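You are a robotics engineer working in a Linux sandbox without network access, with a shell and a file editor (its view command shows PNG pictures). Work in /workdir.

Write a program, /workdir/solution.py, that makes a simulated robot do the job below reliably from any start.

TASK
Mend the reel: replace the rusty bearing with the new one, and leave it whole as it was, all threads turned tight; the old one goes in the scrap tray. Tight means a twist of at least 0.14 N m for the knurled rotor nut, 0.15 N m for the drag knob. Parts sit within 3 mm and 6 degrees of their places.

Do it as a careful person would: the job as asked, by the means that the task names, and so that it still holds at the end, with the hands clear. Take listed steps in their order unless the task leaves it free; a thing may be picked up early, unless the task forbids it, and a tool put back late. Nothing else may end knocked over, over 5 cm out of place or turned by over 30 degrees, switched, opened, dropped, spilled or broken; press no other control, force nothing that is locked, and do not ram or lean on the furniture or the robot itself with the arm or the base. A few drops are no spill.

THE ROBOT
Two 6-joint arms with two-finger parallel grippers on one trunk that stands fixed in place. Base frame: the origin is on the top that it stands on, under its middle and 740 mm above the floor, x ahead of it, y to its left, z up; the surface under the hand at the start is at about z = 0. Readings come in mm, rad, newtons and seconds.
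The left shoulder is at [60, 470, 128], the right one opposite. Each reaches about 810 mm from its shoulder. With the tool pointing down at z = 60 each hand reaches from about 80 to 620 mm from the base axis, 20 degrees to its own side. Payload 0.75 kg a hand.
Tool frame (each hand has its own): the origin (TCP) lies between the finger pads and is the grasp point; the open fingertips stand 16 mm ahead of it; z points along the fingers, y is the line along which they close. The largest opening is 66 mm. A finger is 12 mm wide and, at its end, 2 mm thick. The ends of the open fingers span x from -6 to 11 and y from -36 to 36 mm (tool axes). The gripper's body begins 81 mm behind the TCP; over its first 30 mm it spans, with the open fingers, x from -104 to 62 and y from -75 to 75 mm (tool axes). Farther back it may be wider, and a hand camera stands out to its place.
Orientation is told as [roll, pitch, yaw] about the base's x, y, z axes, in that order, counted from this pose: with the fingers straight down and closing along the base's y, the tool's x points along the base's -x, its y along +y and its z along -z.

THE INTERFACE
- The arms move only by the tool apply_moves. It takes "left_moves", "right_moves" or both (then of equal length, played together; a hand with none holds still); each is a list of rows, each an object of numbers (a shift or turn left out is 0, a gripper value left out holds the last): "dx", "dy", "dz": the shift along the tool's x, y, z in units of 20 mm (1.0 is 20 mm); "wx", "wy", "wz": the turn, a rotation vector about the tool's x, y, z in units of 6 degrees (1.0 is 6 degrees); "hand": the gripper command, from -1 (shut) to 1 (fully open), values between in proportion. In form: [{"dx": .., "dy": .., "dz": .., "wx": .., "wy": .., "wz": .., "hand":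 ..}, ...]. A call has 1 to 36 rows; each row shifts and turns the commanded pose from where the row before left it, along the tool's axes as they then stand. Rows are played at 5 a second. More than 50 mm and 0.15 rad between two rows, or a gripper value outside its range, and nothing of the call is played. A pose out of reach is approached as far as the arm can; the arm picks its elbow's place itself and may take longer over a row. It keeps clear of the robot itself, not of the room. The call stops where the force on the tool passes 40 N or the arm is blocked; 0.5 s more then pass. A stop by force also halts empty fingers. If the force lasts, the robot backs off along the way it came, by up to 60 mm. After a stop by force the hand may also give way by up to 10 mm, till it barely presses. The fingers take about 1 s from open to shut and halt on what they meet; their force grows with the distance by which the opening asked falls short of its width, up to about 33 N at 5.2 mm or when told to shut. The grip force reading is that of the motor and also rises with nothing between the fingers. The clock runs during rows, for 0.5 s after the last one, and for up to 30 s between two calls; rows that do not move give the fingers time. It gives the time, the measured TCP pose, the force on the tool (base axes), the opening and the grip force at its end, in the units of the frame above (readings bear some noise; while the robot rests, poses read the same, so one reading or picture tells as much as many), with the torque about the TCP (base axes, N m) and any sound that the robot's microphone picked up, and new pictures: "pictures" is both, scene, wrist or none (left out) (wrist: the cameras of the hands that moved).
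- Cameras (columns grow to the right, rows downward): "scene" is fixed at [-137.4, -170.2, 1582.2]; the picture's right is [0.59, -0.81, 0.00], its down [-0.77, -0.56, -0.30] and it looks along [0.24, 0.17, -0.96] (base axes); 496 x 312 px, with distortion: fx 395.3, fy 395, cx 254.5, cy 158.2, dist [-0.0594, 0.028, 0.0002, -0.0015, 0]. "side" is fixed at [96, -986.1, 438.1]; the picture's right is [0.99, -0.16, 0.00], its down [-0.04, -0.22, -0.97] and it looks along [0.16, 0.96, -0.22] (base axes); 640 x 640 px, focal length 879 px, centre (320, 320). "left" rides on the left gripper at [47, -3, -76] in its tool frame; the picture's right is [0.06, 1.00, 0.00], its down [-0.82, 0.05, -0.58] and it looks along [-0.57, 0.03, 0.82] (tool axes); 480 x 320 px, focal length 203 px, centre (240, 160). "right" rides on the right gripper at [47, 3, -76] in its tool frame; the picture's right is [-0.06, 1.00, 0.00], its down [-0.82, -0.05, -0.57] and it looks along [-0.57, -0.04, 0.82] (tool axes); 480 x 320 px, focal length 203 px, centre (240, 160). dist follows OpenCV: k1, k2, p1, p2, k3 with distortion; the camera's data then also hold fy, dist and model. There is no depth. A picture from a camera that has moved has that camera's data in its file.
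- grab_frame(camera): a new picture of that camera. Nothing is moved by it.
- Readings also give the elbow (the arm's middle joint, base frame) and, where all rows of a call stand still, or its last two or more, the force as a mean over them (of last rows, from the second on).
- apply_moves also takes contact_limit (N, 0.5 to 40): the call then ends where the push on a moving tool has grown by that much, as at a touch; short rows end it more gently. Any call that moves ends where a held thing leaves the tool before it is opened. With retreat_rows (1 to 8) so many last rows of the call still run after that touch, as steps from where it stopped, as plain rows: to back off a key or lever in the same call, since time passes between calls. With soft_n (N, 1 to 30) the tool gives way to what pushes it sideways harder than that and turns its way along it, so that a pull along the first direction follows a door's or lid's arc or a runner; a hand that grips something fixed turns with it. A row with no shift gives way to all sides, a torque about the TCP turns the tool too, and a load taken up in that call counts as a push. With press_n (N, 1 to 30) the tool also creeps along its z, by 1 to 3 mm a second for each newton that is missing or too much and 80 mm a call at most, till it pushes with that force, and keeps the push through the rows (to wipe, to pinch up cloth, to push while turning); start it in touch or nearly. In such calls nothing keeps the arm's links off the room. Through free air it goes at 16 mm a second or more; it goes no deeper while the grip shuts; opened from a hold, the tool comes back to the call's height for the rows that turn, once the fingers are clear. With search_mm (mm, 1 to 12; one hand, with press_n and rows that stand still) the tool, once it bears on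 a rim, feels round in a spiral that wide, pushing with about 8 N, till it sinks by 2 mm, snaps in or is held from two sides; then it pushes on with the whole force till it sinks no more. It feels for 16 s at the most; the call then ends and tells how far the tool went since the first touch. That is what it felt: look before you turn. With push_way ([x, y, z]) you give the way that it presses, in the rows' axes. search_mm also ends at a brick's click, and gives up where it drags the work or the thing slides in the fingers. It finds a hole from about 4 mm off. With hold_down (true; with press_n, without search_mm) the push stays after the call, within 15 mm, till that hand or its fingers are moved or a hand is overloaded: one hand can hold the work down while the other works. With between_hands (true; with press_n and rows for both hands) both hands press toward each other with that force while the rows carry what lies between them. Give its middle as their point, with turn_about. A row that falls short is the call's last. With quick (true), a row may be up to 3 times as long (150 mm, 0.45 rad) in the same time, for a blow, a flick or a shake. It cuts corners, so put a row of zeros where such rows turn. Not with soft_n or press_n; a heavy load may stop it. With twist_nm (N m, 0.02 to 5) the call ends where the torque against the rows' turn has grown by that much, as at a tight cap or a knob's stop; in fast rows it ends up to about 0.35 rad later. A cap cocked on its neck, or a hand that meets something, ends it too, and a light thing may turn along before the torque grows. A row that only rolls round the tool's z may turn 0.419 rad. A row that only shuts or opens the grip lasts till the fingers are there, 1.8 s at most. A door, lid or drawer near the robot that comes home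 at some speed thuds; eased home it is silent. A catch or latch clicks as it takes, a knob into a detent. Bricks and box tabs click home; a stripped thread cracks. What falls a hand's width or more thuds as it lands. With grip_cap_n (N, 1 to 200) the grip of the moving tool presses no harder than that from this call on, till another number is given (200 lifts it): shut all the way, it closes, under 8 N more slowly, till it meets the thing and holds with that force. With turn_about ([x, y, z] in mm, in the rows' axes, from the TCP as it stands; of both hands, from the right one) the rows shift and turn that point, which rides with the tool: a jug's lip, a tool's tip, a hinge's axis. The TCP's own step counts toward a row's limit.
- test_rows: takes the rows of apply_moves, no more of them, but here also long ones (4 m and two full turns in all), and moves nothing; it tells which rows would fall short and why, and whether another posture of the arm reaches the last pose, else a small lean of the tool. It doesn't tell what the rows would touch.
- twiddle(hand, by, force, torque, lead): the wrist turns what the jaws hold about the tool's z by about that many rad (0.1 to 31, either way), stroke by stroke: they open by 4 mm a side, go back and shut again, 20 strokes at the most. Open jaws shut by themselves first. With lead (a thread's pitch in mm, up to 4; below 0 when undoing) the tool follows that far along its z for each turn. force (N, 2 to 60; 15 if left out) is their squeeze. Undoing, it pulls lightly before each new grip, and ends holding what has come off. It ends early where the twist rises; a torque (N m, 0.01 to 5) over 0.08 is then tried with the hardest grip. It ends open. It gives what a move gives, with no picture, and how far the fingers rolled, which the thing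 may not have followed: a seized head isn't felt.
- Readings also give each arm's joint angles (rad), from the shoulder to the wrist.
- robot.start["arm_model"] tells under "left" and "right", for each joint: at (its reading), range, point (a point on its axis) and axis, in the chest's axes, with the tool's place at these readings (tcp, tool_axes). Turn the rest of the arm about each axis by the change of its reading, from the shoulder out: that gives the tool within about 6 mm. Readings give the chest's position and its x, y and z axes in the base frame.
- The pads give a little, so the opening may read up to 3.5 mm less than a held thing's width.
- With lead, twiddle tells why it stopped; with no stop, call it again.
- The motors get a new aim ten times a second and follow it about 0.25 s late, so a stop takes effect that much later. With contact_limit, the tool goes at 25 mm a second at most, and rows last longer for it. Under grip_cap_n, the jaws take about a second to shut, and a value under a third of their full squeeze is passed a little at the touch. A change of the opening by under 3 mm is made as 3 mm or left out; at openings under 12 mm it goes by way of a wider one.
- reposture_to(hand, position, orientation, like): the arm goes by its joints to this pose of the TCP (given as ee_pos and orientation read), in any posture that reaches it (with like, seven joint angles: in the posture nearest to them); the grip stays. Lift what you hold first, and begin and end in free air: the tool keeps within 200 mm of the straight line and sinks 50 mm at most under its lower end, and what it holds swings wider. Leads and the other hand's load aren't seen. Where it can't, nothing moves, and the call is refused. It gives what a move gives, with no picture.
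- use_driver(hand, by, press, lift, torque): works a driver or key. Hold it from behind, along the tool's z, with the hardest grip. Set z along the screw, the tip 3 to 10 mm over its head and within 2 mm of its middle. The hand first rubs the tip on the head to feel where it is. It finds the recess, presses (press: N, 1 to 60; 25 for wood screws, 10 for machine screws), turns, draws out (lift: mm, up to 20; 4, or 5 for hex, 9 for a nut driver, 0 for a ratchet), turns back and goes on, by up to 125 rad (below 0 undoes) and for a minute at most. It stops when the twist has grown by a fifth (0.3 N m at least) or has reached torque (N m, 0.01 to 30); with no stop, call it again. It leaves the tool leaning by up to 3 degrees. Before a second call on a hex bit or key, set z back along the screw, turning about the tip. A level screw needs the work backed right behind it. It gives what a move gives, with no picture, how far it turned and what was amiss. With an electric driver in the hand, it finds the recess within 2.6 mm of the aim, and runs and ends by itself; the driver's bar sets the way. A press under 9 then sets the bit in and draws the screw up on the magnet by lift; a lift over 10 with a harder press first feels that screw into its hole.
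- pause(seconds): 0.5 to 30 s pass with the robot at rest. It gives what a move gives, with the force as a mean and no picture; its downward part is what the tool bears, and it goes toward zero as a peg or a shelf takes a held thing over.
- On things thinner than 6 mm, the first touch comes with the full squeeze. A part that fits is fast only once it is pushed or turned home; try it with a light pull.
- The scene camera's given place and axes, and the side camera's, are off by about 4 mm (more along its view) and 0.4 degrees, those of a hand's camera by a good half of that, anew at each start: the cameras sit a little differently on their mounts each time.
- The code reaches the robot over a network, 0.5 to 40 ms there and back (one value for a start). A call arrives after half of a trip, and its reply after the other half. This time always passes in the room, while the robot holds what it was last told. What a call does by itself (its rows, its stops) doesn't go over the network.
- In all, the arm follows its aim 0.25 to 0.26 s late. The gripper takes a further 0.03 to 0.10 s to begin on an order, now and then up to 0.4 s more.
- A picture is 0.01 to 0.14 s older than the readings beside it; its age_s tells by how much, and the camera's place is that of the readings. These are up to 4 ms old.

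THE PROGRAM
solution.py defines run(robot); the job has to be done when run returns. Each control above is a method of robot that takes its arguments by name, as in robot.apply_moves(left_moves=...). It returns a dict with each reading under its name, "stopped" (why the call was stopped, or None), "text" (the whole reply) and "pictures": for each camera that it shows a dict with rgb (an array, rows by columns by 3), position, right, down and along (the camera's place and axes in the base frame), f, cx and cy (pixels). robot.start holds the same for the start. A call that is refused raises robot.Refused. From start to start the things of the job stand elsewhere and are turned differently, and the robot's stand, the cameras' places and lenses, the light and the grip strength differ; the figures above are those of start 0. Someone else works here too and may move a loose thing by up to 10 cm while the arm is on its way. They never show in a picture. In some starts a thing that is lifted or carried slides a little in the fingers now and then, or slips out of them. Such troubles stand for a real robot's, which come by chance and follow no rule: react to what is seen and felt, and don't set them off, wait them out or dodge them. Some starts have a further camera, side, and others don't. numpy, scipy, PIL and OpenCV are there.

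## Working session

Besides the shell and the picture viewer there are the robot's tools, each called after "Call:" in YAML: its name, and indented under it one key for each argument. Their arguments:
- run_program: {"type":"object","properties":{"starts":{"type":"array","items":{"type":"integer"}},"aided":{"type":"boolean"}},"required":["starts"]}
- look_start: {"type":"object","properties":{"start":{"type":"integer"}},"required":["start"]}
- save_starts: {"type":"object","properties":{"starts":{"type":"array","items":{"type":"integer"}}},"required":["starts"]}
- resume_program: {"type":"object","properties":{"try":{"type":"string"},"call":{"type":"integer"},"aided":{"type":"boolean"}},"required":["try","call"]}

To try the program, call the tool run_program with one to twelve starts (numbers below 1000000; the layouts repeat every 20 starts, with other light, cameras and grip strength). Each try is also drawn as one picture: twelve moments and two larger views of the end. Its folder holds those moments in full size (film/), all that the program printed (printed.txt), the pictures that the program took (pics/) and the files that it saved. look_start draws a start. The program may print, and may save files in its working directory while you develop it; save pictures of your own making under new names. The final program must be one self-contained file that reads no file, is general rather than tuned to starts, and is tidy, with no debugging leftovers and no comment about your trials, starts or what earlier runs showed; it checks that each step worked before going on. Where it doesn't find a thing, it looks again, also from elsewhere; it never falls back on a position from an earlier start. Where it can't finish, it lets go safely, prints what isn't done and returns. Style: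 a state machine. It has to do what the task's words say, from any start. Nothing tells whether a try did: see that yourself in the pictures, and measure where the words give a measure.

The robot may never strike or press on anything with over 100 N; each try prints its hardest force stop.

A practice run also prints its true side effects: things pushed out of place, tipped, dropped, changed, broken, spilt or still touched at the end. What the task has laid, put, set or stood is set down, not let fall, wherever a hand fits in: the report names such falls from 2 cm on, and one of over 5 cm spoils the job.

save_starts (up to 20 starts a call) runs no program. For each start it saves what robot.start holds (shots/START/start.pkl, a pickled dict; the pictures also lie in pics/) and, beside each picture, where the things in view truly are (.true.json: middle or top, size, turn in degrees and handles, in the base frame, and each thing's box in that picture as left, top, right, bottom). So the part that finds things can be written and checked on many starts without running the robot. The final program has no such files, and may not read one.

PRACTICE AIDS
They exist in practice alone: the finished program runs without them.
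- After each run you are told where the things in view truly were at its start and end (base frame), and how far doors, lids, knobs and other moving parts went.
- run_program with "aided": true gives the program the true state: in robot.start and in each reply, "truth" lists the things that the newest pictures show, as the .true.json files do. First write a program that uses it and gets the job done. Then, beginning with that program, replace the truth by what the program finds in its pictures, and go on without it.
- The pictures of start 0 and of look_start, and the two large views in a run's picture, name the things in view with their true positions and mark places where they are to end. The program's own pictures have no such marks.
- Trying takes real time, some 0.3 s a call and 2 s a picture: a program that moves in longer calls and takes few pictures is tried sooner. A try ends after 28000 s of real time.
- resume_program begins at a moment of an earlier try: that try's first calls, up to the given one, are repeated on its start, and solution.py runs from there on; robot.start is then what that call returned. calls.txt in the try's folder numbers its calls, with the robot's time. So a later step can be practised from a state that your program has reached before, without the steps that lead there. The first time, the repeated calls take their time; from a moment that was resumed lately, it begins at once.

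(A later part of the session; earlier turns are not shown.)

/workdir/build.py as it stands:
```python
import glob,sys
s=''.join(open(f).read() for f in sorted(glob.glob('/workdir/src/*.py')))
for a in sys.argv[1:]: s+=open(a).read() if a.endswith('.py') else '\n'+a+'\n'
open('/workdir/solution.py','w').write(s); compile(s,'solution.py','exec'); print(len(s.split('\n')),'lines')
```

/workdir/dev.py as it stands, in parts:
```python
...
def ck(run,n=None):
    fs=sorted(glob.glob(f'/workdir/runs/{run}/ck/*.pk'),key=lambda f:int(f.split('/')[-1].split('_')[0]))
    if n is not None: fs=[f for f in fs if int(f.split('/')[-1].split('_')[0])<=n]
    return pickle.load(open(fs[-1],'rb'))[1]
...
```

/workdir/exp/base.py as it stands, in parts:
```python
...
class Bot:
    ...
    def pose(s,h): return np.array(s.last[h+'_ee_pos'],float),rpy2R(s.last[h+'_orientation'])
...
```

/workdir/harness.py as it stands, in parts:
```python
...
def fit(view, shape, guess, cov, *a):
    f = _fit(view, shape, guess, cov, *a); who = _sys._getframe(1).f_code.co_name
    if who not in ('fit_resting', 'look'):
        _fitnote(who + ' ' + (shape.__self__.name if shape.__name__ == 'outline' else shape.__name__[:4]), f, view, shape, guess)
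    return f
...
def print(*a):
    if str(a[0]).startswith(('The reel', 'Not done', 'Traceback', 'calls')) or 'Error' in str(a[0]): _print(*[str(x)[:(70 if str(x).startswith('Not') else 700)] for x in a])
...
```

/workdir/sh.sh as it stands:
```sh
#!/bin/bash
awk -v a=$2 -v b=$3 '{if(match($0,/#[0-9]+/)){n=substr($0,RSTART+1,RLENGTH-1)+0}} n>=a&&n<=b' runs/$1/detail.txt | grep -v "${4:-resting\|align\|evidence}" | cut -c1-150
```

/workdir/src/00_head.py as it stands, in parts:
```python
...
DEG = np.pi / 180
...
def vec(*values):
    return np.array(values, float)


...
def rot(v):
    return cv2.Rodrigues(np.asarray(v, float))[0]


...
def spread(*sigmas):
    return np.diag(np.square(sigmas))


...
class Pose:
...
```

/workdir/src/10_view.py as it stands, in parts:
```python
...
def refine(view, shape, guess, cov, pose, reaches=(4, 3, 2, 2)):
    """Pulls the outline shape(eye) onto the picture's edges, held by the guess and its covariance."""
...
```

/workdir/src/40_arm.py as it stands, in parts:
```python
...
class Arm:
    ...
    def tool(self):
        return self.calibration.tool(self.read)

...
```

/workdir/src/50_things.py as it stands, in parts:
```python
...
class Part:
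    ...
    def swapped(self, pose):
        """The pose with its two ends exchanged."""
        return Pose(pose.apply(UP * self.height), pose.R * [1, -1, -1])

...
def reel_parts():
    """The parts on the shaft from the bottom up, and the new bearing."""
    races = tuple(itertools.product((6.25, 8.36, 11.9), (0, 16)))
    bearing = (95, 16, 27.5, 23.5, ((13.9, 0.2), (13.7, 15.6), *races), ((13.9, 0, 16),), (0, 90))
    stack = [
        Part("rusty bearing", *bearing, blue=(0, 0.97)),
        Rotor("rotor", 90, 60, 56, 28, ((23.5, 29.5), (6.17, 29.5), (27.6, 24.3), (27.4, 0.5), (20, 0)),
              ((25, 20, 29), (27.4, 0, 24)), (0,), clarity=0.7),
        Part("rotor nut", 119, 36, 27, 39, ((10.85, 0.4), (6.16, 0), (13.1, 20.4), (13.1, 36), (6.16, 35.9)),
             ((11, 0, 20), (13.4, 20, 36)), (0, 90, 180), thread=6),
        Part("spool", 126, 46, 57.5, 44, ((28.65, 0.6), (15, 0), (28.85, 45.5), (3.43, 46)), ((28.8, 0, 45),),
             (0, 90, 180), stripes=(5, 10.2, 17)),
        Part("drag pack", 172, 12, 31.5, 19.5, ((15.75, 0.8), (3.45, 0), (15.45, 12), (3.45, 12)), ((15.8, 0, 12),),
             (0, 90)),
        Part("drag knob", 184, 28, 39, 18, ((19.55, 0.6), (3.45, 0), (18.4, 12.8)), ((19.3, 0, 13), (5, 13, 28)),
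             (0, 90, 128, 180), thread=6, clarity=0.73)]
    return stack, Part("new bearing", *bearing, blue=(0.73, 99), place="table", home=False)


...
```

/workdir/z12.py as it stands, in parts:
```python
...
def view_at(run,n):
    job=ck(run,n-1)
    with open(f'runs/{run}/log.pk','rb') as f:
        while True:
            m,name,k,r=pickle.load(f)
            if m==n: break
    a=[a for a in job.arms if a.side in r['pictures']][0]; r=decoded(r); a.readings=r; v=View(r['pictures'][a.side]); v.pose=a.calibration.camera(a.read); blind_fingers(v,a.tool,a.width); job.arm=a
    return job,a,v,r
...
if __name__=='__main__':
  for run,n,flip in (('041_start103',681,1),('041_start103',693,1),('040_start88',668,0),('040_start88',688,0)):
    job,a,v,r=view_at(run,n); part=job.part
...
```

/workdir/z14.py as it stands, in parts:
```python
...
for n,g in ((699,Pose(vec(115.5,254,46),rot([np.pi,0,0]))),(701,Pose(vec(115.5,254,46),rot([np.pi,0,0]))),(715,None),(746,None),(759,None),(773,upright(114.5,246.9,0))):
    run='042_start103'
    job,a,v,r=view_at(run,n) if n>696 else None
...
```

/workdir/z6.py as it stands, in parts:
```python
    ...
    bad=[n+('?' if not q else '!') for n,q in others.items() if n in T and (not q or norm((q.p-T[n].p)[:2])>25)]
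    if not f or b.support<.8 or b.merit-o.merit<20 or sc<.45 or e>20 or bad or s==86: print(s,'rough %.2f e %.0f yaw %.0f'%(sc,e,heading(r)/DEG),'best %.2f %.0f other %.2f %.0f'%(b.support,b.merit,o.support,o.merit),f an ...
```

View /workdir/v/a.jpg

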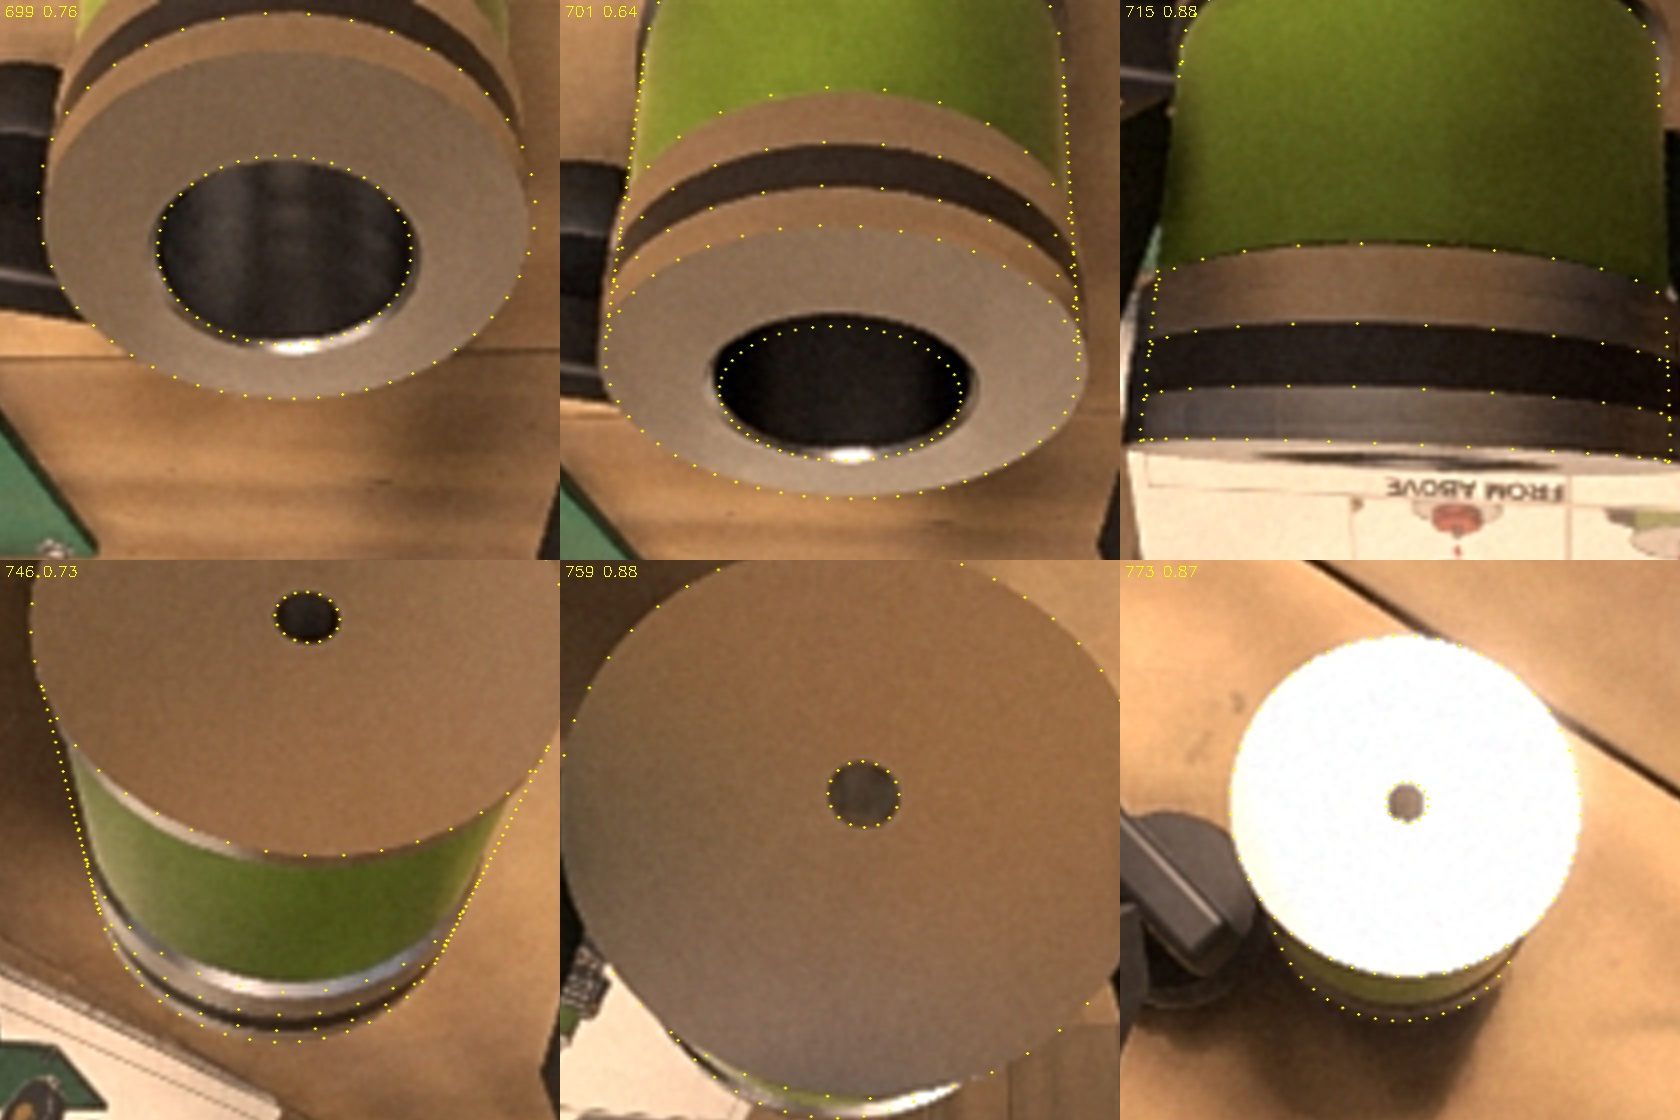

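```bash
cd /workdir; cat > z15.py <<'E'
from z12 import *
import dataclasses
stack,new=reel_parts(); part=stack[3]; data=[]
def sp(j): return [p for p in j.bench.parts if p.name=='spool'][0]
ud=Pose(vec(115.5,254,46),rot([np.pi,0,0]))
for run,n,how in (('041_start103',662,'f'),('041_start103',664,'f'),('041_start103',679,'hf'),('041_start103',693,ud),('041_start103',696,ud),('041_start103',698,ud),('041_start103',708,'hf'),
   ('042_start103',699,ud),('042_start103',701,ud),('042_start103',715,'h'),('042_start103',741,'n'),('042_start103',744,'p'),('042_start103',746,'p'),('042_start103',773,'n'),('042_start103',776,'p'),('042_start103',778,'p')):
    try:
        job,a,v,r=view_at(run,n)
    except Exception as e: print(n,e); continue
    if isinstance(how,Pose): g=how
    elif how[0]=='h': g=a.tool@ck(run,n).held
    elif how=='n': g=sp(ck(run,n)).pose
    else: g=sp(job).pose
    if isinstance(how,str) and how[-1]=='f': g=part.swapped(g)
    f=fit(v,part.outline,g,spread(3,3,2,3*DEG,3*DEG,3*DEG),4000); data.append((n,v,f.pose)); print(n,'%.2f %.0f'%(f.support,f.merit))
def mk(x):
    return dataclasses.replace(part,rings=((x[0],x[1]),(x[2],x[3]),(28.85,45.5),(3.43,46)),body=((x[4],0,45),),stripes=tuple(x[5:8]))
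def score(x,show=False):
    p=mk(x); t=0
    for n,v,g in data:
        f=refine(v,p.outline,g,spread(3,3,3,3*DEG,3*DEG,3*DEG),g,(4,3,3,2,2,2)); t+=f.merit
        if show: print(n,'%.2f %.0f'%(f.support,f.merit),f.pose.p)
    return t
x=np.array([28.65,.6,15,0,28.8,5,10.2,17]); best=score(x); print(best)
for step in (.6,.4,.25,.15):
    for _ in range(2):
        for i in range(8):
            for s in (step,-step):
                y=x.copy(); y[i]+=s; t=score(y)
                if t>best: x,best=y,t; break
    print(step,best,x,flush=True)
score(x,True)
E
timeout 570 python z15.py
```

```text
662 0.86 46
664 0.83 50
679 0.92 40
693 0.69 39
696 0.86 37
698 0.83 34
708 0.77 30
699 0.76 25
701 0.73 23
715 0.89 38
741 0.81 40
744 0.80 37
746 0.76 41
773 0.87 33
776 0.92 34
778 0.97 38
578.2092082947152
0.6 603.2972733601734 [28.65  0.6  15.   -1.2  28.8   5.   10.2  16.4 ]
0.4 609.5915665959018 [28.65  0.6  15.   -1.2  28.8   5.   10.2  16.8 ]
0.25 610.9994952253301 [28.65  0.6  15.   -1.2  28.8   5.   10.2  16.55]
0.15 623.4101930222496 [28.65  0.45 15.15 -1.05 28.8   5.   10.2  16.7 ]
662 0.85 60 [210.75 219.13  20.18]
664 0.86 65 [210.9  218.97  21.52]
679 0.81 45 [211.83 217.8   62.64]
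693 0.67 37 [118.19 250.82  44.47]
696 0.88 43 [115.11 254.14  47.66]
698 0.87 40 [115.05 254.09  46.35]
708 0.75 26 [115.21 254.94  86.81]
699 0.72 21 [113.46 253.24  46.92]
701 0.72 22 [113.44 253.14  46.62]
715 0.88 49 [122.12 251.84  85.16]
741 0.79 34 [248.15 344.98  23.6 ]
744 0.79 37 [247.78 346.09  24.65]
746 0.74 39 [246.45 343.55  29.11]
773 0.86 32 [114.4  246.75   1.42]
776 0.95 34 [115.71 245.31   0.21]
778 0.96 38 [116.16 245.81  -0.38]
```

```bash
cd /workdir; sed -i 's/stripes=(5, 10.2, 17)/stripes=(5, 10.2, 16.8)/' src/50_things.py; cp -r src old/src_043; python build.py harness.py
```

```text
2230 lines
```

Call:
run_program:
  starts: [102,108,109,110,111,112,113,114,115,116,117,118]
  aided: true

```text
start 102: the program ran to its end; ended at 1035 s after 772 calls; force stops 0; side effects: none; picture: runs/043_start102/film.png
truly, at the start (base frame, mm): new bearing middle [269.0, -193.0, 8.0], turned -108.0 degrees; reel rotor middle [250.0, 134.0, 120.0], turned -90.0 degrees; loaded spool middle [250.0, 150.0, 149.0], turned -90.0 degrees; drag pack middle [250.0, 150.0, 178.0], turned -90.0 degrees; drag knob middle [250.0, 150.0, 198.0], turned -90.0 degrees; scrap tray inside top [139.0, 27.0, 4.0], turned -152.0 degrees; leaflet middle [468.0, 448.0, 133.0], turned -77.0 degrees; scrap tray middle [139.0, 27.0, 15.0], turned -152.0 degrees
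truly, at the end (base frame, mm): new bearing middle [250.0, 150.0, 103.0], turned -135.0 degrees; reel rotor middle [250.0, 134.0, 120.0], turned -89.0 degrees; loaded spool middle [251.0, 150.0, 149.0], turned -90.0 degrees; drag pack middle [251.0, 150.0, 178.0], turned -90.0 degrees; drag knob middle [250.0, 150.0, 198.0], turned 64.0 degrees; rusty bearing middle [151.0, 40.0, 12.0], turned -91.0 degrees; scrap tray inside top [139.0, 27.0, 4.0], turned -152.0 degrees; leaflet middle [468.0, 448.0, 133.0], turned -77.0 degrees
The reel is mended; the rusty bearing is in the tray.
calls 772 t 1034.8

start 108: the program ran to its end; ended at 1068 s after 807 calls; force stops 1, the hardest at 40 N; side effects: none; picture: runs/043_start108/film.png
truly, at the start (base frame, mm): new bearing middle [168.0, -3.0, 8.0], turned 152.0 degrees; reel rotor middle [300.0, 84.0, 120.0], turned -90.0 degrees; loaded spool middle [300.0, 100.0, 149.0], turned -90.0 degrees; drag pack middle [300.0, 100.0, 178.0], turned -90.0 degrees; drag knob middle [300.0, 100.0, 198.0], turned -90.0 degrees; scrap tray inside top [206.0, -155.0, 4.0], turned -63.0 degrees
truly, at the end (base frame, mm): new bearing middle [301.0, 100.0, 103.0], turned 151.0 degrees; reel rotor middle [301.0, 84.0, 120.0], turned -89.0 degrees; loaded spool middle [299.0, 100.0, 149.0], turned -93.0 degrees; drag pack middle [301.0, 101.0, 178.0], turned -99.0 degrees; drag knob middle [300.0, 100.0, 198.0], turned 43.0 degrees; rusty bearing middle [209.0, -153.0, 12.0], turned -139.0 degrees; scrap tray inside top [206.0, -155.0, 4.0], turned -63.0 degrees; leaflet middle [544.0, 457.0, 133.0], turned -98.0 degrees
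The reel is mended; the rusty bearing is in the tray.
calls 807 t 1068.3

start 109: the program ran to its end; ended at 1214 s after 876 calls; force stops 0; side effects: none; picture: runs/043_start109/film.png
truly, at the start (base frame, mm): new bearing middle [182.0, -80.0, 8.0], turned -145.0 degrees; reel rotor middle [300.0, 84.0, 120.0], turned -90.0 degrees; loaded spool middle [300.0, 100.0, 149.0], turned -90.0 degrees; drag pack middle [300.0, 100.0, 178.0], turned -90.0 degrees; drag knob middle [300.0, 100.0, 198.0], turned -90.0 degrees; scrap tray inside top [342.0, -91.0, 4.0], turned 178.0 degrees; scrap tray middle [342.0, -91.0, 15.0], turned 178.0 degrees
truly, at the end (base frame, mm): new bearing middle [300.0, 100.0, 103.0], turned -146.0 degrees; reel rotor middle [301.0, 84.0, 120.0], turned -89.0 degrees; loaded spool middle [300.0, 99.0, 149.0], turned -104.0 degrees; drag pack middle [301.0, 100.0, 178.0], turned -90.0 degrees; drag knob middle [300.0, 100.0, 198.0], turned 63.0 degrees; rusty bearing middle [343.0, -91.0, 12.0], turned -86.0 degrees; scrap tray inside top [342.0, -91.0, 4.0], turned 178.0 degrees; leaflet middle [557.0, 456.0, 133.0], turned -98.0 degrees; scrap tray middle [342.0, -91.0, 15.0], turned 178.0 degrees
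The reel is mended; the rusty bearing is in the tray.
calls 876 t 1213.8

start 110: the program ran to its end; ended at 1044 s after 792 calls; force stops 0; side effects: none; picture: runs/043_start110/film.png
truly, at the start (base frame, mm): new bearing middle [239.0, -15.0, 8.0], turned 28.0 degrees; reel rotor middle [300.0, 84.0, 120.0], turned -90.0 degrees; loaded spool middle [300.0, 100.0, 149.0], turned -90.0 degrees; drag pack middle [300.0, 100.0, 178.0], turned -90.0 degrees; drag knob middle [300.0, 100.0, 198.0], turned -90.0 degrees; scrap tray inside top [156.0, -145.0, 4.0], turned -125.0 degrees; leaflet middle [535.0, 411.0, 133.0], turned -82.0 degrees
truly, at the end (base frame, mm): new bearing middle [300.0, 100.0, 103.0], turned 27.0 degrees; reel rotor middle [301.0, 84.0, 120.0], turned -89.0 degrees; loaded spool middle [300.0, 99.0, 149.0], turned -94.0 degrees; drag pack middle [301.0, 100.0, 178.0], turned -89.0 degrees; drag knob middle [300.0, 100.0, 198.0], turned 56.0 degrees; rusty bearing middle [156.0, -144.0, 12.0], turned -142.0 degrees; scrap tray inside top [156.0, -145.0, 4.0], turned -125.0 degrees; leaflet middle [535.0, 411.0, 133.0], turned -82.0 degrees
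The reel is mended; the rusty bearing is in the tray.
calls 792 t 1044.0

start 111: the program ran to its end; ended at 1126 s after 888 calls; force stops 0; side effects: none; picture: runs/043_start111/film.png
truly, at the start (base frame, mm): new bearing middle [276.0, 21.0, 8.0], turned 148.0 degrees; reel rotor middle [300.0, 84.0, 120.0], turned -90.0 degrees; loaded spool middle [300.0, 100.0, 149.0], turned -90.0 degrees; drag pack middle [300.0, 100.0, 178.0], turned -90.0 degrees; drag knob middle [300.0, 100.0, 198.0], turned -90.0 degrees; scrap tray inside top [192.0, -187.0, 4.0], turned -104.0 degrees; scrap tray middle [192.0, -187.0, 15.0], turned -104.0 degrees; leaflet middle [462.0, 502.0, 133.0], turned -109.0 degrees
truly, at the end (base frame, mm): new bearing middle [300.0, 100.0, 103.0], turned 102.0 degrees; reel rotor middle [300.0, 84.0, 120.0], turned -90.0 degrees; loaded spool middle [300.0, 99.0, 149.0], turned -91.0 degrees; drag pack middle [301.0, 101.0, 178.0], turned -89.0 degrees; drag knob middle [300.0, 100.0, 198.0], turned 54.0 degrees; rusty bearing middle [192.0, -187.0, 12.0], turned -105.0 degrees; scrap tray inside top [192.0, -187.0, 4.0], turned -104.0 degrees; leaflet middle [462.0, 502.0, 133.0], turned -109.0 degrees; scrap tray middle [192.0, -187.0, 15.0], turned -104.0 degrees
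The reel is mended; the rusty bearing is in the tray.
calls 888 t 1125.9

start 112: the program ran to its end; ended at 1088 s after 796 calls; force stops 0; side effects: none; picture: runs/043_start112/film.png
truly, at the start (base frame, mm): new bearing middle [296.0, -81.0, 8.0], turned -92.0 degrees; reel rotor middle [250.0, 134.0, 120.0], turned -90.0 degrees; loaded spool middle [250.0, 150.0, 149.0], turned -90.0 degrees; drag pack middle [250.0, 150.0, 178.0], turned -90.0 degrees; drag knob middle [250.0, 150.0, 198.0], turned -90.0 degrees; scrap tray inside top [215.0, -202.0, 4.0], turned 48.0 degrees; scrap tray middle [215.0, -202.0, 15.0], turned 48.0 degrees
truly, at the end (base frame, mm): new bearing middle [250.0, 150.0, 103.0], turned -109.0 degrees; reel rotor middle [251.0, 134.0, 120.0], turned -88.0 degrees; loaded spool middle [250.0, 149.0, 149.0], turned -89.0 degrees; drag pack middle [250.0, 149.0, 178.0], turned -78.0 degrees; drag knob middle [250.0, 150.0, 198.0], turned 61.0 degrees; rusty bearing middle [214.0, -203.0, 12.0], turned -89.0 degrees; scrap tray inside top [215.0, -202.0, 4.0], turned 48.0 degrees; leaflet middle [478.0, 514.0, 133.0], turned -75.0 degrees; scrap tray middle [215.0, -202.0, 15.0], turned 48.0 degrees
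The reel is mended; the rusty bearing is in the tray.
calls 796 t 1087.7

start 113: the program ran to its end; ended at 1042 s after 780 calls; force stops 0; side effects: none; picture: runs/043_start113/film.png
truly, at the start (base frame, mm): new bearing middle [290.0, -113.0, 8.0], turned -60.0 degrees; reel rotor middle [300.0, 34.0, 120.0], turned -90.0 degrees; loaded spool middle [300.0, 50.0, 149.0], turned -90.0 degrees; drag pack middle [300.0, 50.0, 178.0], turned -90.0 degrees; drag knob middle [300.0, 50.0, 198.0], turned -90.0 degrees; scrap tray inside top [160.0, -13.0, 4.0], turned 48.0 degrees; leaflet middle [523.0, 418.0, 133.0], turned -102.0 degrees
truly, at the end (base frame, mm): new bearing middle [300.0, 50.0, 103.0], turned -47.0 degrees; reel rotor middle [301.0, 34.0, 120.0], turned -89.0 degrees; loaded spool middle [300.0, 49.0, 149.0], turned -90.0 degrees; drag pack middle [301.0, 50.0, 178.0], turned -90.0 degrees; drag knob middle [300.0, 50.0, 198.0], turned 58.0 degrees; rusty bearing middle [160.0, -14.0, 12.0], turned -102.0 degrees; scrap tray inside top [160.0, -13.0, 4.0], turned 48.0 degrees; leaflet middle [523.0, 418.0, 133.0], turned -102.0 degrees
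The reel is mended; the rusty bearing is in the tray.
calls 780 t 1041.5

start 114: the program ran to its end; ended at 1305 s after 958 calls; force stops 0; side effects: none; picture: runs/043_start114/film.png
truly, at the start (base frame, mm): new bearing middle [320.0, 48.0, 8.0], turned 175.0 degrees; reel rotor middle [250.0, 134.0, 120.0], turned -90.0 degrees; loaded spool middle [250.0, 150.0, 149.0], turned -90.0 degrees; drag pack middle [250.0, 150.0, 178.0], turned -90.0 degrees; drag knob middle [250.0, 150.0, 198.0], turned -90.0 degrees; scrap tray inside top [192.0, -126.0, 4.0], turned 70.0 degrees; leaflet middle [506.0, 398.0, 133.0], turned -82.0 degrees
truly, at the end (base frame, mm): new bearing middle [250.0, 150.0, 103.0], turned 108.0 degrees; reel rotor middle [251.0, 134.0, 120.0], turned -87.0 degrees; loaded spool middle [250.0, 149.0, 149.0], turned -89.0 degrees; drag pack middle [250.0, 150.0, 178.0], turned -79.0 degrees; drag knob middle [250.0, 150.0, 198.0], turned 59.0 degrees; rusty bearing middle [191.0, -127.0, 12.0], turned -111.0 degrees; scrap tray inside top [192.0, -126.0, 4.0], turned 70.0 degrees; leaflet middle [506.0, 398.0, 133.0], turned -82.0 degrees
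The reel is mended; the rusty bearing is in the tray.
calls 958 t 1304.8

start 115: the program ran to its end; ended at 1065 s after 811 calls; force stops 0; side effects: none; picture: runs/043_start115/film.png
truly, at the start (base frame, mm): new bearing middle [149.0, -161.0, 8.0], turned 110.0 degrees; reel rotor middle [200.0, 34.0, 120.0], turned -90.0 degrees; loaded spool middle [200.0, 50.0, 149.0], turned -90.0 degrees; drag pack middle [200.0, 50.0, 178.0], turned -90.0 degrees; drag knob middle [200.0, 50.0, 198.0], turned -90.0 degrees; scrap tray inside top [262.0, -155.0, 4.0], turned -106.0 degrees; scrap tray middle [262.0, -155.0, 15.0], turned -106.0 degrees; leaflet middle [461.0, 274.0, 133.0], turned -98.0 degrees
truly, at the end (base frame, mm): new bearing middle [200.0, 50.0, 103.0], turned 38.0 degrees; reel rotor middle [200.0, 34.0, 120.0], turned -90.0 degrees; loaded spool middle [200.0, 50.0, 149.0], turned -90.0 degrees; drag pack middle [200.0, 50.0, 178.0], turned -90.0 degrees; drag knob middle [200.0, 50.0, 198.0], turned 70.0 degrees; rusty bearing middle [264.0, -155.0, 12.0], turned -92.0 degrees; scrap tray inside top [262.0, -155.0, 4.0], turned -106.0 degrees; leaflet middle [461.0, 274.0, 133.0], turned -98.0 degrees
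The reel is mended; the rusty bearing is in the tray.
calls 811 t 1064.7

start 116: the program ran to its end; ended at 1076 s after 826 calls; force stops 0; side effects: none; picture: runs/043_start116/film.png
truly, at the start (base frame, mm): new bearing middle [196.0, 23.0, 8.0], turned 100.0 degrees; reel rotor middle [250.0, 34.0, 120.0], turned -90.0 degrees; loaded spool middle [250.0, 50.0, 149.0], turned -90.0 degrees; drag pack middle [250.0, 50.0, 178.0], turned -90.0 degrees; drag knob middle [250.0, 50.0, 198.0], turned -90.0 degrees; scrap tray inside top [333.0, -106.0, 4.0], turned 37.0 degrees; leaflet middle [508.0, 271.0, 133.0], turned -73.0 degrees
truly, at the end (base frame, mm): new bearing middle [250.0, 50.0, 103.0], turned 75.0 degrees; reel rotor middle [250.0, 34.0, 120.0], turned -91.0 degrees; loaded spool middle [249.0, 50.0, 149.0], turned -90.0 degrees; drag pack middle [250.0, 50.0, 178.0], turned -89.0 degrees; drag knob middle [250.0, 50.0, 198.0], turned 46.0 degrees; rusty bearing middle [332.0, -105.0, 12.0], turned -112.0 degrees; scrap tray inside top [333.0, -105.0, 4.0], turned 37.0 degrees; leaflet middle [508.0, 271.0, 133.0], turned -73.0 degrees
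The reel is mended; the rusty bearing is in the tray.
calls 826 t 1076.2

start 117: the program ran to its end; ended at 1027 s after 783 calls; force stops 0; side effects: none; picture: runs/043_start117/film.png
truly, at the start (base frame, mm): new bearing middle [314.0, -1.0, 8.0], turned -157.0 degrees; reel rotor middle [200.0, 84.0, 120.0], turned -90.0 degrees; loaded spool middle [200.0, 100.0, 149.0], turned -90.0 degrees; drag pack middle [200.0, 100.0, 178.0], turned -90.0 degrees; drag knob middle [200.0, 100.0, 198.0], turned -90.0 degrees; scrap tray inside top [214.0, -112.0, 4.0], turned 43.0 degrees; leaflet middle [341.0, 388.0, 133.0], turned -86.0 degrees; scrap tray middle [214.0, -112.0, 15.0], turned 43.0 degrees
truly, at the end (base frame, mm): new bearing middle [200.0, 100.0, 103.0], turned -91.0 degrees; reel rotor middle [200.0, 84.0, 120.0], turned -89.0 degrees; loaded spool middle [200.0, 99.0, 149.0], turned -90.0 degrees; drag pack middle [201.0, 100.0, 178.0], turned -90.0 degrees; drag knob middle [200.0, 100.0, 198.0], turned 69.0 degrees; rusty bearing middle [211.0, -114.0, 12.0], turned -89.0 degrees; scrap tray inside top [214.0, -112.0, 4.0], turned 43.0 degrees; leaflet middle [341.0, 388.0, 133.0], turned -86.0 degrees
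The reel is mended; the rusty bearing is in the tray.
calls 783 t 1026.5

start 118: the program ran to its end; ended at 1014 s after 758 calls; force stops 0; side effects: none; picture: runs/043_start118/film.png
truly, at the start (base frame, mm): new bearing middle [112.0, -101.0, 8.0], turned 161.0 degrees; reel rotor middle [200.0, 134.0, 120.0], turned -90.0 degrees; loaded spool middle [200.0, 150.0, 149.0], turned -90.0 degrees; drag pack middle [200.0, 150.0, 178.0], turned -90.0 degrees; drag knob middle [200.0, 150.0, 198.0], turned -90.0 degrees; scrap tray inside top [289.0, -225.0, 4.0], turned -81.0 degrees; scrap tray middle [289.0, -225.0, 15.0], turned -81.0 degrees; leaflet middle [367.0, 513.0, 133.0], turned -94.0 degrees
truly, at the end (base frame, mm): new bearing middle [200.0, 150.0, 103.0], turned 116.0 degrees; reel rotor middle [201.0, 134.0, 120.0], turned -87.0 degrees; loaded spool middle [201.0, 149.0, 149.0], turned -90.0 degrees; drag pack middle [201.0, 150.0, 178.0], turned -91.0 degrees; drag knob middle [200.0, 150.0, 198.0], turned 65.0 degrees; rusty bearing middle [288.0, -223.0, 12.0], turned -111.0 degrees; scrap tray inside top [289.0, -225.0, 4.0], turned -81.0 degrees; leaflet middle [367.0, 513.0, 133.0], turned -94.0 degrees; scrap tray middle [289.0, -225.0, 15.0], turned -81.0 degrees
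The reel is mended; the rusty bearing is in the tray.
calls 758 t 1014.3
```

```bash
cd /workdir; cat sm.py; python sm.py 043 | cut -c1-260
```

```text
import sys,re,glob
for d in sorted(glob.glob('/workdir/runs/%s*/detail.txt'%sys.argv[1])):
    print('==',d.split('/')[-2],end=' '); out=[]; last=None; hot=0; seen={}
    for l in open(d):
        if l.startswith('#'):
            w=l.split(); name=w[2][:6]
            if name in ('recove','miss','lose'): hot=6
            if hot>0 and name not in ('delive','recove','lose','unscre','screw_','tighte','let_go') or name=='withdr':
                if name==last and name=='search': out[-1]+='+'
                else: out.append(w[0][1:]+':'+name+('('+w[-1][:4]+')' if w[2] in('reach_round','pick_up','miss') else ''))
                last=name
                if name not in ('search','inspec'): hot-=1
        elif l.startswith('DROP'): out.append('\n   '+l.strip()[:170])
        elif l.startswith('FOUND'): out.append('<'+re.sub(r"[ ]+"," ",re.sub(r"[{}':,]|centre|yaw|\.\d","",l.strip()[5:]))+'>')
        elif 'injected' in l: pass
        elif 'TROUBLE' in l:
            m=l.split('TROUBLE')[1].split('|')[0].split('; the comm')[0].split('(the read')[0]; seen[m]=seen.get(m,0)+1
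            if seen[m]<3: out.append('\n   !'+l.split()[0]+m)
            else: out.append('!')
        elif 'Error' in l or 'File' in l: out.append('\n'+l)
    print(' '.join(out)[:1800])
== 043_start102 769:withdr
== 043_start108 
   !#770 the left arm was stopped in row 1 (left hand): the force on the tool passed its limit at 40 N  772:reach_(knob) 804:withdr
== 043_start109 
   !#625 the left arm was stopped in row 9 (left hand): the held thing left the tool 628:miss(spoo) 632:search+ 635:inspec 638:search++ 650:inspec 653:pick_u(spoo) 675:put_do 
   !#683 the left arm was short of its aim  685:put_do 698:pick_u(spoo) 713:slide_ 751:pick_u(pack) 769:slide_ 789:pick_u(knob) 873:withdr
== 043_start110 789:withdr
== 043_start111 
   !#318 the left arm was stopped in row 1 (left hand): the held thing left the tool 321:miss(bear) 325:reach_(bear) 343:lift_o 360:put_do 374:pick_u(bear) 400:scrap 885:withdr
== 043_start112 793:withdr
== 043_start113 777:withdr
== 043_start114 
   !#227 the left arm was stopped in row 15 (left hand): the held thing left the tool 230:miss(nut) 231:search 231:inspec 234:reach_(roto) 250:lift_o 267:put_do 281:reach_(bear) 290:lift_o 
   !#382 the left arm was stopped in row 7 (left hand): the held thing left the tool 385:miss(bear) 390:search 390:inspec 393:pick_u(bear) 
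   !#410 the left arm was stopped in row 6 (left hand): the held thing left the tool 413:miss(bear) 414:search 414:inspec 417:pick_u(bear) 432:slide_ 477:pick_u(roto) 495:slide_ 542:pick_u(nut) 553:miss(nut) 554:search+ 557:inspec 560:pick_u(nut) 560:drag_o 57
== 043_start115 808:withdr
== 043_start116 823:withdr
== 043_start117 780:withdr
== 043_start118 755:withdr
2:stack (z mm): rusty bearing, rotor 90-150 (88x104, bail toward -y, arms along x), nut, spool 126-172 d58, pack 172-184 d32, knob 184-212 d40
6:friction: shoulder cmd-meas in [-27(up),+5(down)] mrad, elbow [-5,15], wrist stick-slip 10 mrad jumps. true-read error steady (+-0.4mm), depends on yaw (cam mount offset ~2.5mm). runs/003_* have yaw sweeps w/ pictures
9:exp/b1.py: class A joint-space controller works (0.6mm). knob pitch 1mm, >4 turns; grip cap 15 -> 13N, slips at ~17N pull; Fz reading +-4.5 friction, pull shows -12..-20. roll friction lag ~13mrad
11:run 007_start0 (exp/e6.py): knob,pack,spool off and parked ok (knob free after ~6 turns, 8 strokes of 300deg). nut z119-155 d28
12:run 008_start0 (resume, exp/e7.py): nut (pitch 1, 7 turns), rotor off (grip cup yaw 0, TCP z 117). rusty bearing z95-111. parking 122mm from axis -> body hit rotor. 
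```

```bash
cd /workdir; ./sh.sh 043_start108 725 780 'align'; echo; ./sh.sh 043_start109 650 715 'align\|resting'; echo;  ./sh.sh 043_start114 542 640 'align'
```

```text
  #727 creep True foot [ -0.6   0.3 189.3] | st [ -0.2   0.4 207.3] [0.1 2.4] F [-2.8  0.9 18.2] Tz 0.05 w 38.5 32.8
#727 t=943 screw_on drag knob
  #729 turn False 5.426 | st [ -1.    0.4 206.7] [-206.3    0.5] F [-5.   6.7  3.9] Tz 0.02 w 38.5 32.8
  #735 turn False 4.595 | st [  0.7  -0.1 206.8] [-205.9   -0. ] F [ 1.3 -5.   5.2] Tz 0.05 w 38.9 15.8
  #739 turn False 3.765 | st [  0.8  -0.1 207.9] [-206.2    0. ] F [ 0.2 -1.4 -0.3] Tz 0.02 w 38.9 16.3
  #744 turn False 2.933 | st [  0.8  -0.4 205.1] [-206.3   -0. ] F [-0.8  1.9 -2.9] Tz 0.06 w 38.9 15.8
  #749 turn False 2.102 | st [ -0.2  -0.2 205.6] [-205.9    0.2] F [-0.4  1.   0.1] Tz 0.01 w 39.2 12.9
  #754 turn False 1.27 | st [ -0.2   0.1 203.8] [-206.   -0.] F [ 0.6 -2.2 -0.6] Tz 0.04 w 39.2 12.4
  #758 turn False 0.44 | st [  0.3  -0.1 204.3] [-206.3    0. ] F [-0.4 -1.9  0.8] Tz 0.01 w 39.2 12.5
  #763 STOP stopped in row 17 (left hand): the torque grew by the amount asked; the commanded pose is  
  #763 turn True 0.036 | st [ -0.5   0.5 201.7] [-52.2  -0.2] F [0.2 0.2 1.1] Tz -0.01 w 39.2 11.9
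#764 t=1024 tighten drag knob
  #767 turn False 0.035 | st [ -0.5   0.4 202. ] [-0.8 -0.1] F [ 0.5  0.7 -2.6] Tz 0.07 w 38.5 24.7
  #768 turn False 0.032 | st [ -0.5   0.4 201.9] [-1.8 -0.1] F [ 1.7 -1.2  0.4] Tz 0.06 w 38.5 24.9
  #769 turn False 0.03 | st [ -0.5   0.4 201.9] [-2.6 -0.1] F [ 0.7  0.3 -0.4] Tz 0.07 w 38.5 24.7
  #770 STOP stopped in row 1 (left hand): the force on the tool passed its limit at 40 N (the readings 
  #770 TROUBLE the left arm was stopped in row 1 (left hand): the force on the tool passed its limit at 40 N (the readings are from after the stop); t
#770 t=1030 recover drag knob
#772 t=1032 reach_round drag knob
  #775 sight drag knob sup 0.70 n 48 [ 0.   0.2 -2.2] [-0.1  0.1  0. ] at [299.3 102.5 181.8] tilt 0

  evidence 7.6 [293.3 471.1  24.2] far 220
#650 t=914 search spool
#650 t=914 inspect spool
  evidence 19.8 [296.9 470.5  23.8] far 142
#653 t=921 pick_up spool
  grasp left [315.8 466.5  30.2] [-12.2 -40. ] gap 25.5
  #656 sight spool sup 0.78 n 123 [-3.5 -0.2  1.6] [2.2 0.4 0.9] at [270.9 475.2  25.6] tilt 91
  #656 sight spool sup 0.61 n 81 [ 1.5 -0.6  1.7] [-2.6  1.8  0.5] at [320.8 465.1  25.3] tilt 88
  #658 sight spool sup 0.67 n 109 [0.  0.9 1. ] [-3.1  1.6 -1.2] at [270.9 476.   26.6] tilt 92
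  #658 sight spool sup 0.65 n 86 [ 2.8 -0.2 -2.4] [0.6 2.5 0.6] at [318.8 466.   22.1] tilt 86
  #670 creep False | st [ 11.3 368.1  31.9] [-12.7 -40. ] F [0.8 0.  1.2] Tz 0.03 w 65.9 0.0
  #675 check_hold spool sup 0.57 n 72 [ 1.8 -0.4  0.7] [-0.6 -3.1 -0.1] held [28.1  0.  28.8] 49.0
  #675 check_hold spool sup 0.66 n 82 [ 2.6 -0.7  0.8] [-1.1 -4.3  0.1] held [27.6 -0.1 28.2] 47.7
#675 t=944 deliver spool
#675 t=944 put_down spool
  spot [291.4 234.9   0. ]
  #677 check_hold spool sup 0.71 n 91 [-0.1  0.   0.1] [-0.2  0.  -0.1] held [27.6 -0.2 28.1] 47.6
  #677 check_hold spool sup 0.65 n 82 [-0.1 -0.   0.1] [-0.2  0.  -0.1] held [27.6 -0.2 28.1] 47.6
  #683 STOP  ["left hand out of reach, approached as far as the arm can: row 1 (row 1: the arm can't take that pose from this posture; short by 2.0 mm
  #683 TROUBLE the left arm was short of its aim | st [ -8.1 137.9  44.4] [-404.6   39.2] F [ 0.1 -0.5  1.4] Tz -0.04 w 55.7 32.6
#683 t=956 recover spool
#685 t=959 put_down spool
  spot [164.5 171.4   0. ]
  #687 check_hold spool sup 0.71 n 88 [ 1.7 -1.6 -0.8] [-3.2 -3.2  0.1] held [26.3 -0.1 30.2] 43.1
  #687 check_hold spool sup 0.69 n 84 [ 1.7 -1.6 -0.8] [-3.2 -3.2  0.1] held [26.2 -0.1 30.2] 43.1
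  #694 creep True foot [-135.1   70.7    1.5] | st [-134.9   70.7   41.5] [-45.3  40.9] F [-1.7  3.  11.4] Tz 0.15 w 55.7 32.7
  #698 sight spool sup 0.72 n 120 [ 1.1 -1.6  0.2] [-0.9 -1.1  0. ] at [167.  167.    0.2] tilt 1
  #698 sight spool sup 0.46 n 91 [ 0.9 -1.5  0.7] [ 0.1 -0.2  0. ] at [166.8 167.1  46.7] tilt 180
#698 t=975 pick_up spool
  grasp left [167.5 167.8  44.2] [13.1  0. ] gap 21.9
  #701 sight spool sup 0.97 n 74 [ 1.2 -1.1 -0.4] [ 0.3 -0.2  0. ] at [168.2 165.9  -0.2] tilt 1
  #701 sight spool sup 0.54 n 60 [ 0.8 -1.4  0.4] [ 0.5 -0.5  0. ] at [166.9 166.3  46.6] tilt 178
  #703 sight spool sup 0.96 n 74 [ 0.7 -0.  -0.4] [ 0.4 -0.1  0. ] at [168.8 165.9  -0.6] tilt 1
  #703 sight spool sup 0.50 n 56 [ 0.3 -0.4  0.3] [ 0.3 -0.4  0. ] at [167.4 166.   46.1] tilt 178
  #710 creep False | st [-131.9   68.1   43.5] [13.2 -0.1] F [-0.2 -1.   2.6] Tz -0.04 w 65.6 0.1
  #713 check_hold spool sup 0.84 n 54 [-0.8 -0.3  0.6] [-0.4  1.2 -0. ] held [ 1.2 -0.1 43.3] -0.2
#713 t=993 deliver spool
#713 t=993 slide_on spool
  #715 check_hold spool sup 0.92 n 60 [-0.3  0.   0.1] [-0.1  0.4  0. ] held [ 1.5 -0.1 43.2] 0.2

  #542 sight rotor sup 0.70 n 182 [-0.6  0.3  1.4] [0.8 0.2 2.6] at [249.5 153.8  91.4] tilt 1
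#542 t=714 pick_up rotor nut
  grasp left [289.1 254.6  25.8] [12.6  0. ] gap -3.0
#542 t=714 drag_out rotor nut
  #551 creep True | st [ 49.5 102.9  42. ] [20.6  0.1] F [-1.   2.1 18. ] Tz 0.0 w 12.6 2.3
#553 t=735 miss rotor nut
  #554 resting rotor nut sup 0.72 n 53 [-22.7  -4.8   6. ] [0. 0. 0.] at [357.3 160.2   6. ] tilt 57
  #554 resting rotor nut sup 0.66 n 21 [28.2 11.5 14. ] [0. 0. 0.] at [468.2 181.5  14. ] tilt 87
  #554 resting rotor nut sup 0.66 n 39 [ 5.7  1.7 13. ] [0. 0. 0.] at [318.2 261.7  13. ] tilt 95
  #554 resting rotor nut sup 0.39 n 15 [ 3.8 -5.1 13.3] [0. 0. 0.] at [333.8 212.4  20. ] tilt 91
  #554 resting rotor nut sup 0.40 n 49 [-4.2 15.  13.1] [0. 0. 0.] at [408.3 182.5  13.1] tilt 86
  #554 resting rotor nut sup 0.55 n 56 [-11.  -23.7  24.3] [0. 0. 0.] at [356.5 191.3  31. ] tilt 110
#554 t=736 search rotor nut
  #557 resting rotor nut sup 0.82 n 62 [21.7  4.9 13.4] [0. 0. 0.] at [316.7 259.9  13.4] tilt 88
  #557 resting rotor nut sup 0.58 n 28 [-19.5 -20.3  12.7] [0. 0. 0.] at [425.5 147.2  12.7] tilt 89
  #557 resting rotor nut sup 0.67 n 14 [15.4  2.3 13.8] [0. 0. 0.] at [325.4 177.3  20.5] tilt 89
  #557 resting rotor nut sup 0.73 n 60 [-5.2  0.7 12.9] [0. 0. 0.] at [317.3 260.7  12.9] tilt 91
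  #557 resting rotor nut sup 0.59 n 24 [ 5.3 27.2 12.3] [0. 0. 0.] at [477.8 192.2  12.3] tilt 92
  #557 resting rotor nut sup 0.60 n 40 [31.   4.8 13.3] [0. 0. 0.] at [258.5 232.3  13.3] tilt 93
  evidence 8.9 [299.1 256.2  14.1] far 237
  evidence 6.5 [299.9 256.2  12.6] far 237
#557 t=748 search rotor nut
#557 t=748 inspect rotor nut
  #560 resting rotor nut sup 0.81 n 77 [17.   4.8 11.8] [0. 0. 0.] at [316.1 261.   11.8] tilt 83
  evidence 10.9 [298.8 256.5  14. ] far 159
#560 t=757 pick_up rotor nut
  grasp left [292.1 254.8  26.2] [14.5  0. ] gap -0.9
#560 t=757 drag_out rotor nut
  #570 creep True | st [ 52.  104.3  41.8] [20.8 -0.1] F [-2.   3.9 24.6] Tz -0.01 w 12.8 2.9
#572 t=780 miss rotor nut
  #573 resting rotor nut sup 0.74 n 85 [16.8  5.9 11.7] [0. 0. 0.] at [349.3 293.4  11.7] tilt 92
  #573 resting rotor nut sup 0.70 n 42 [-24.6   0.2   9.2] [0. 0. 0.] at [355.4 165.2   9.2] tilt 63
  #573 resting rotor nut sup 0.67 n 28 [27.8 15.1 13.1] [0. 0. 0.] at [467.8 185.1  13.1] tilt 86
  #573 resting rotor nut sup 0.49 n 40 [-18.6  -4.4  13.9] [0. 0. 0.] at [316.4 213.1  20.6] tilt 91
  #573 resting rotor nut sup 0.40 n 51 [-3.3 15.9 12.3] [0. 0. 0.] at [409.2 183.4  12.3] tilt 83
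  #573 resting rotor nut sup 0.46 n 46 [  2.9 -25.8  28.5] [0. 0. 0.] at [370.4 191.7  35.2] tilt 111
  evidence 9.5 [332.1 288.2  11. ] far 161
#573 t=780 search rotor nut
#573 t=780 inspect rotor nut
  #576 resting rotor nut sup 0.79 n 84 [15.5  5.4 15.1] [0. 0. 0.] at [347.6 293.6  15.1] tilt 92
  evidence 11.0 [330.4 288.1  14.6] far 161
#576 t=791 pick_up rotor nut
  grasp left [321.  285.1  25.7] [17.8 15. ] gap 21.1
  #579 sight rotor nut sup 0.81 n 109 [ 0.4 -1.  -2.5] [-1.5  3.9 -1.3] at [347.9 292.6  12.6] tilt 87
  #579 sight rotor nut sup 0.60 n 84 [ 0.4 -0.3 -2.7] [-1.8  6.7 -1.3] at [313.7 282.3  11.4] tilt 95
  #581 sight rotor nut sup 0.81 n 117 [-0.6 -0.3  0.8] [ 0.1 -0.3 -0.2] at [347.4 292.3  13.4] tilt 88
  #581 sight rotor nut sup 0.55 n 80 [ 0.9  0.2 -1. ] [-1.3  5.1  0.9] at [314.3 282.6  13.2] tilt 98
  #590 creep False | st [ 71.1 130.5  25.6] [16.2 15. ] F [ 1.4 -1.2  2.5] Tz 0.03 w 43.5 0.0
  #594 check_hold rotor nut sup 0.89 n 93 [0.5 0.1 1. ] [ 0.9 -2.8  0. ] held [-24.3  -0.   17.7] -75.6
#594 t=811 deliver rotor nut
#594 t=811 put_down rotor nut
  spot [243.8 377.8   0. ]
  #596 check_hold rotor nut sup 0.84 n 84 [-0.5 -0.8 -0.5] [-2.8  1.4 -0. ] held [-24.    0.1  18.6] -72.5
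  #604 creep True foot [ -7.  222.2   4.3] | st [ -9.7 216.7  34.1] [ 63.7 -40.5] F [-4.1  0.8 17.4] Tz -0.08 w 26.4 33.3
  #608 sight rotor nut sup 0.49 n 47 [-2.3 -7.8  1.4] [0. 0. 0.] at [240.8 368.    1.4] tilt 0
  #608 sight rotor nut sup 0.47 n 51 [ 3.1 -8.2  1. ] [-0.1 -0.3  0. ] at [246.2 367.7  37. ] tilt 180
#608 t=828 miss rotor nut
  #609 resting rotor nut sup 0.90 n 98 [ 0.4 14.1 12. ] [0. 0. 0.] at [240.4 369.1  12. ] tilt 88
  #609 resting rotor nut sup 0.52 n 54 [ 9.5 -7.1 11.3] [0. 0. 0.] at [227.  332.9  11.3] tilt 93
  #609 resting rotor nut sup 0.94 n 33 [-10.7 -21.8  35.5] [0. 0. 0.] at [356.8 205.7  35.5] tilt 139
  #609 resting rotor nut sup 0.29 n 2 [22.2 15.1 14.4] [0. 0. 0.] at [374.7 500.1  14.4] tilt 90
  #609 resting rotor nut sup 0.60 n 31 [ 4.2 -6.3 12.9] [0. 0. 0.] at [261.7 523.7  12.9] tilt 88
  #609 resting rotor nut sup 0.50 n 45 [-31.8 -11.5  14.6] [0. 0. 0.] at [223.2 366.   14.6] tilt 93
  evidence 17.4 [231.6 353.4  12.5] far 172
  evidence 1.6 [356.6 217.6  22. ] far 269
#609 t=828 search rotor nut
#609 t=828 inspect rotor nut
  #612 resting rotor nut sup 0.80 n 76 [ 9.5 15.1 13.2] [0. 0. 0.] at [241.  368.5  13.2] tilt 89
  evidence 10.4 [232.2 352.8  13.5] far 161
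#612 t=838 pick_up rotor nut
  grasp left [226.3 342.4  24.9] [60.6 25. ] gap 18.0
  #615 sight rotor nut sup 0.76 n 107 [ 0.6 -1.  -0.9] [-1.8  0.4 -0.4] at [241.6 367.5  12.3] tilt 87
  #615 sight rotor nut sup 0.60 n 89 [-2.7  0.9 -2.4] [-1.4  0.7 -9.1] at [220.6 338.1  11.3] tilt 92
  #617 sight rotor nut sup 0.84 n 119 [-0.4 -0.8  0.9] [0.1 0.2 0.1] at [241.2 366.7  13.2] tilt 87
  #617 sight rotor nut sup 0.57 n 85 [ 2.6 -2.2 -1.8] [-0.3  0.5  7.4] at [226.3 334.2  12.2] tilt 93
  #624 creep False | st [-23.7 187.   26.1] [60.2 25. ] F [ 1.1 -0.1  2.8] Tz 0.08 w 43.0 0.1
  #627 check_hold rotor nut sup 0.76 n 68 [-0.1 -0.4  0.5] [ 0.2 -0.1 -0. ] held [-21.9  -0.1  23.4] -62.5
#627 t=857 deliver rotor nut
#627 t=857 put_down rotor nut
  spot [243.8 377.8   0. ]
  #629 check_hold rotor nut sup 0.72 n 64 [0.  0.1 0.1] [ 0.7 -0.3 -0. ] held [-21.9  -0.1  23.4] -63.2
  #629 check_hold rotor nut sup 0.76 n 78 [ 0.   0.2 -1.4] [ 2.8 -1.5  0. ] held [-23.   -0.1  24.3] -65.7
  #637 creep True foot [ -6.3 223.6   2.6] | st [ -7.2 222.2  36.1] [ 63.9 -40.4] F [-3.3  4.9 20.9] Tz -0.05 w 26.2 33.1
```

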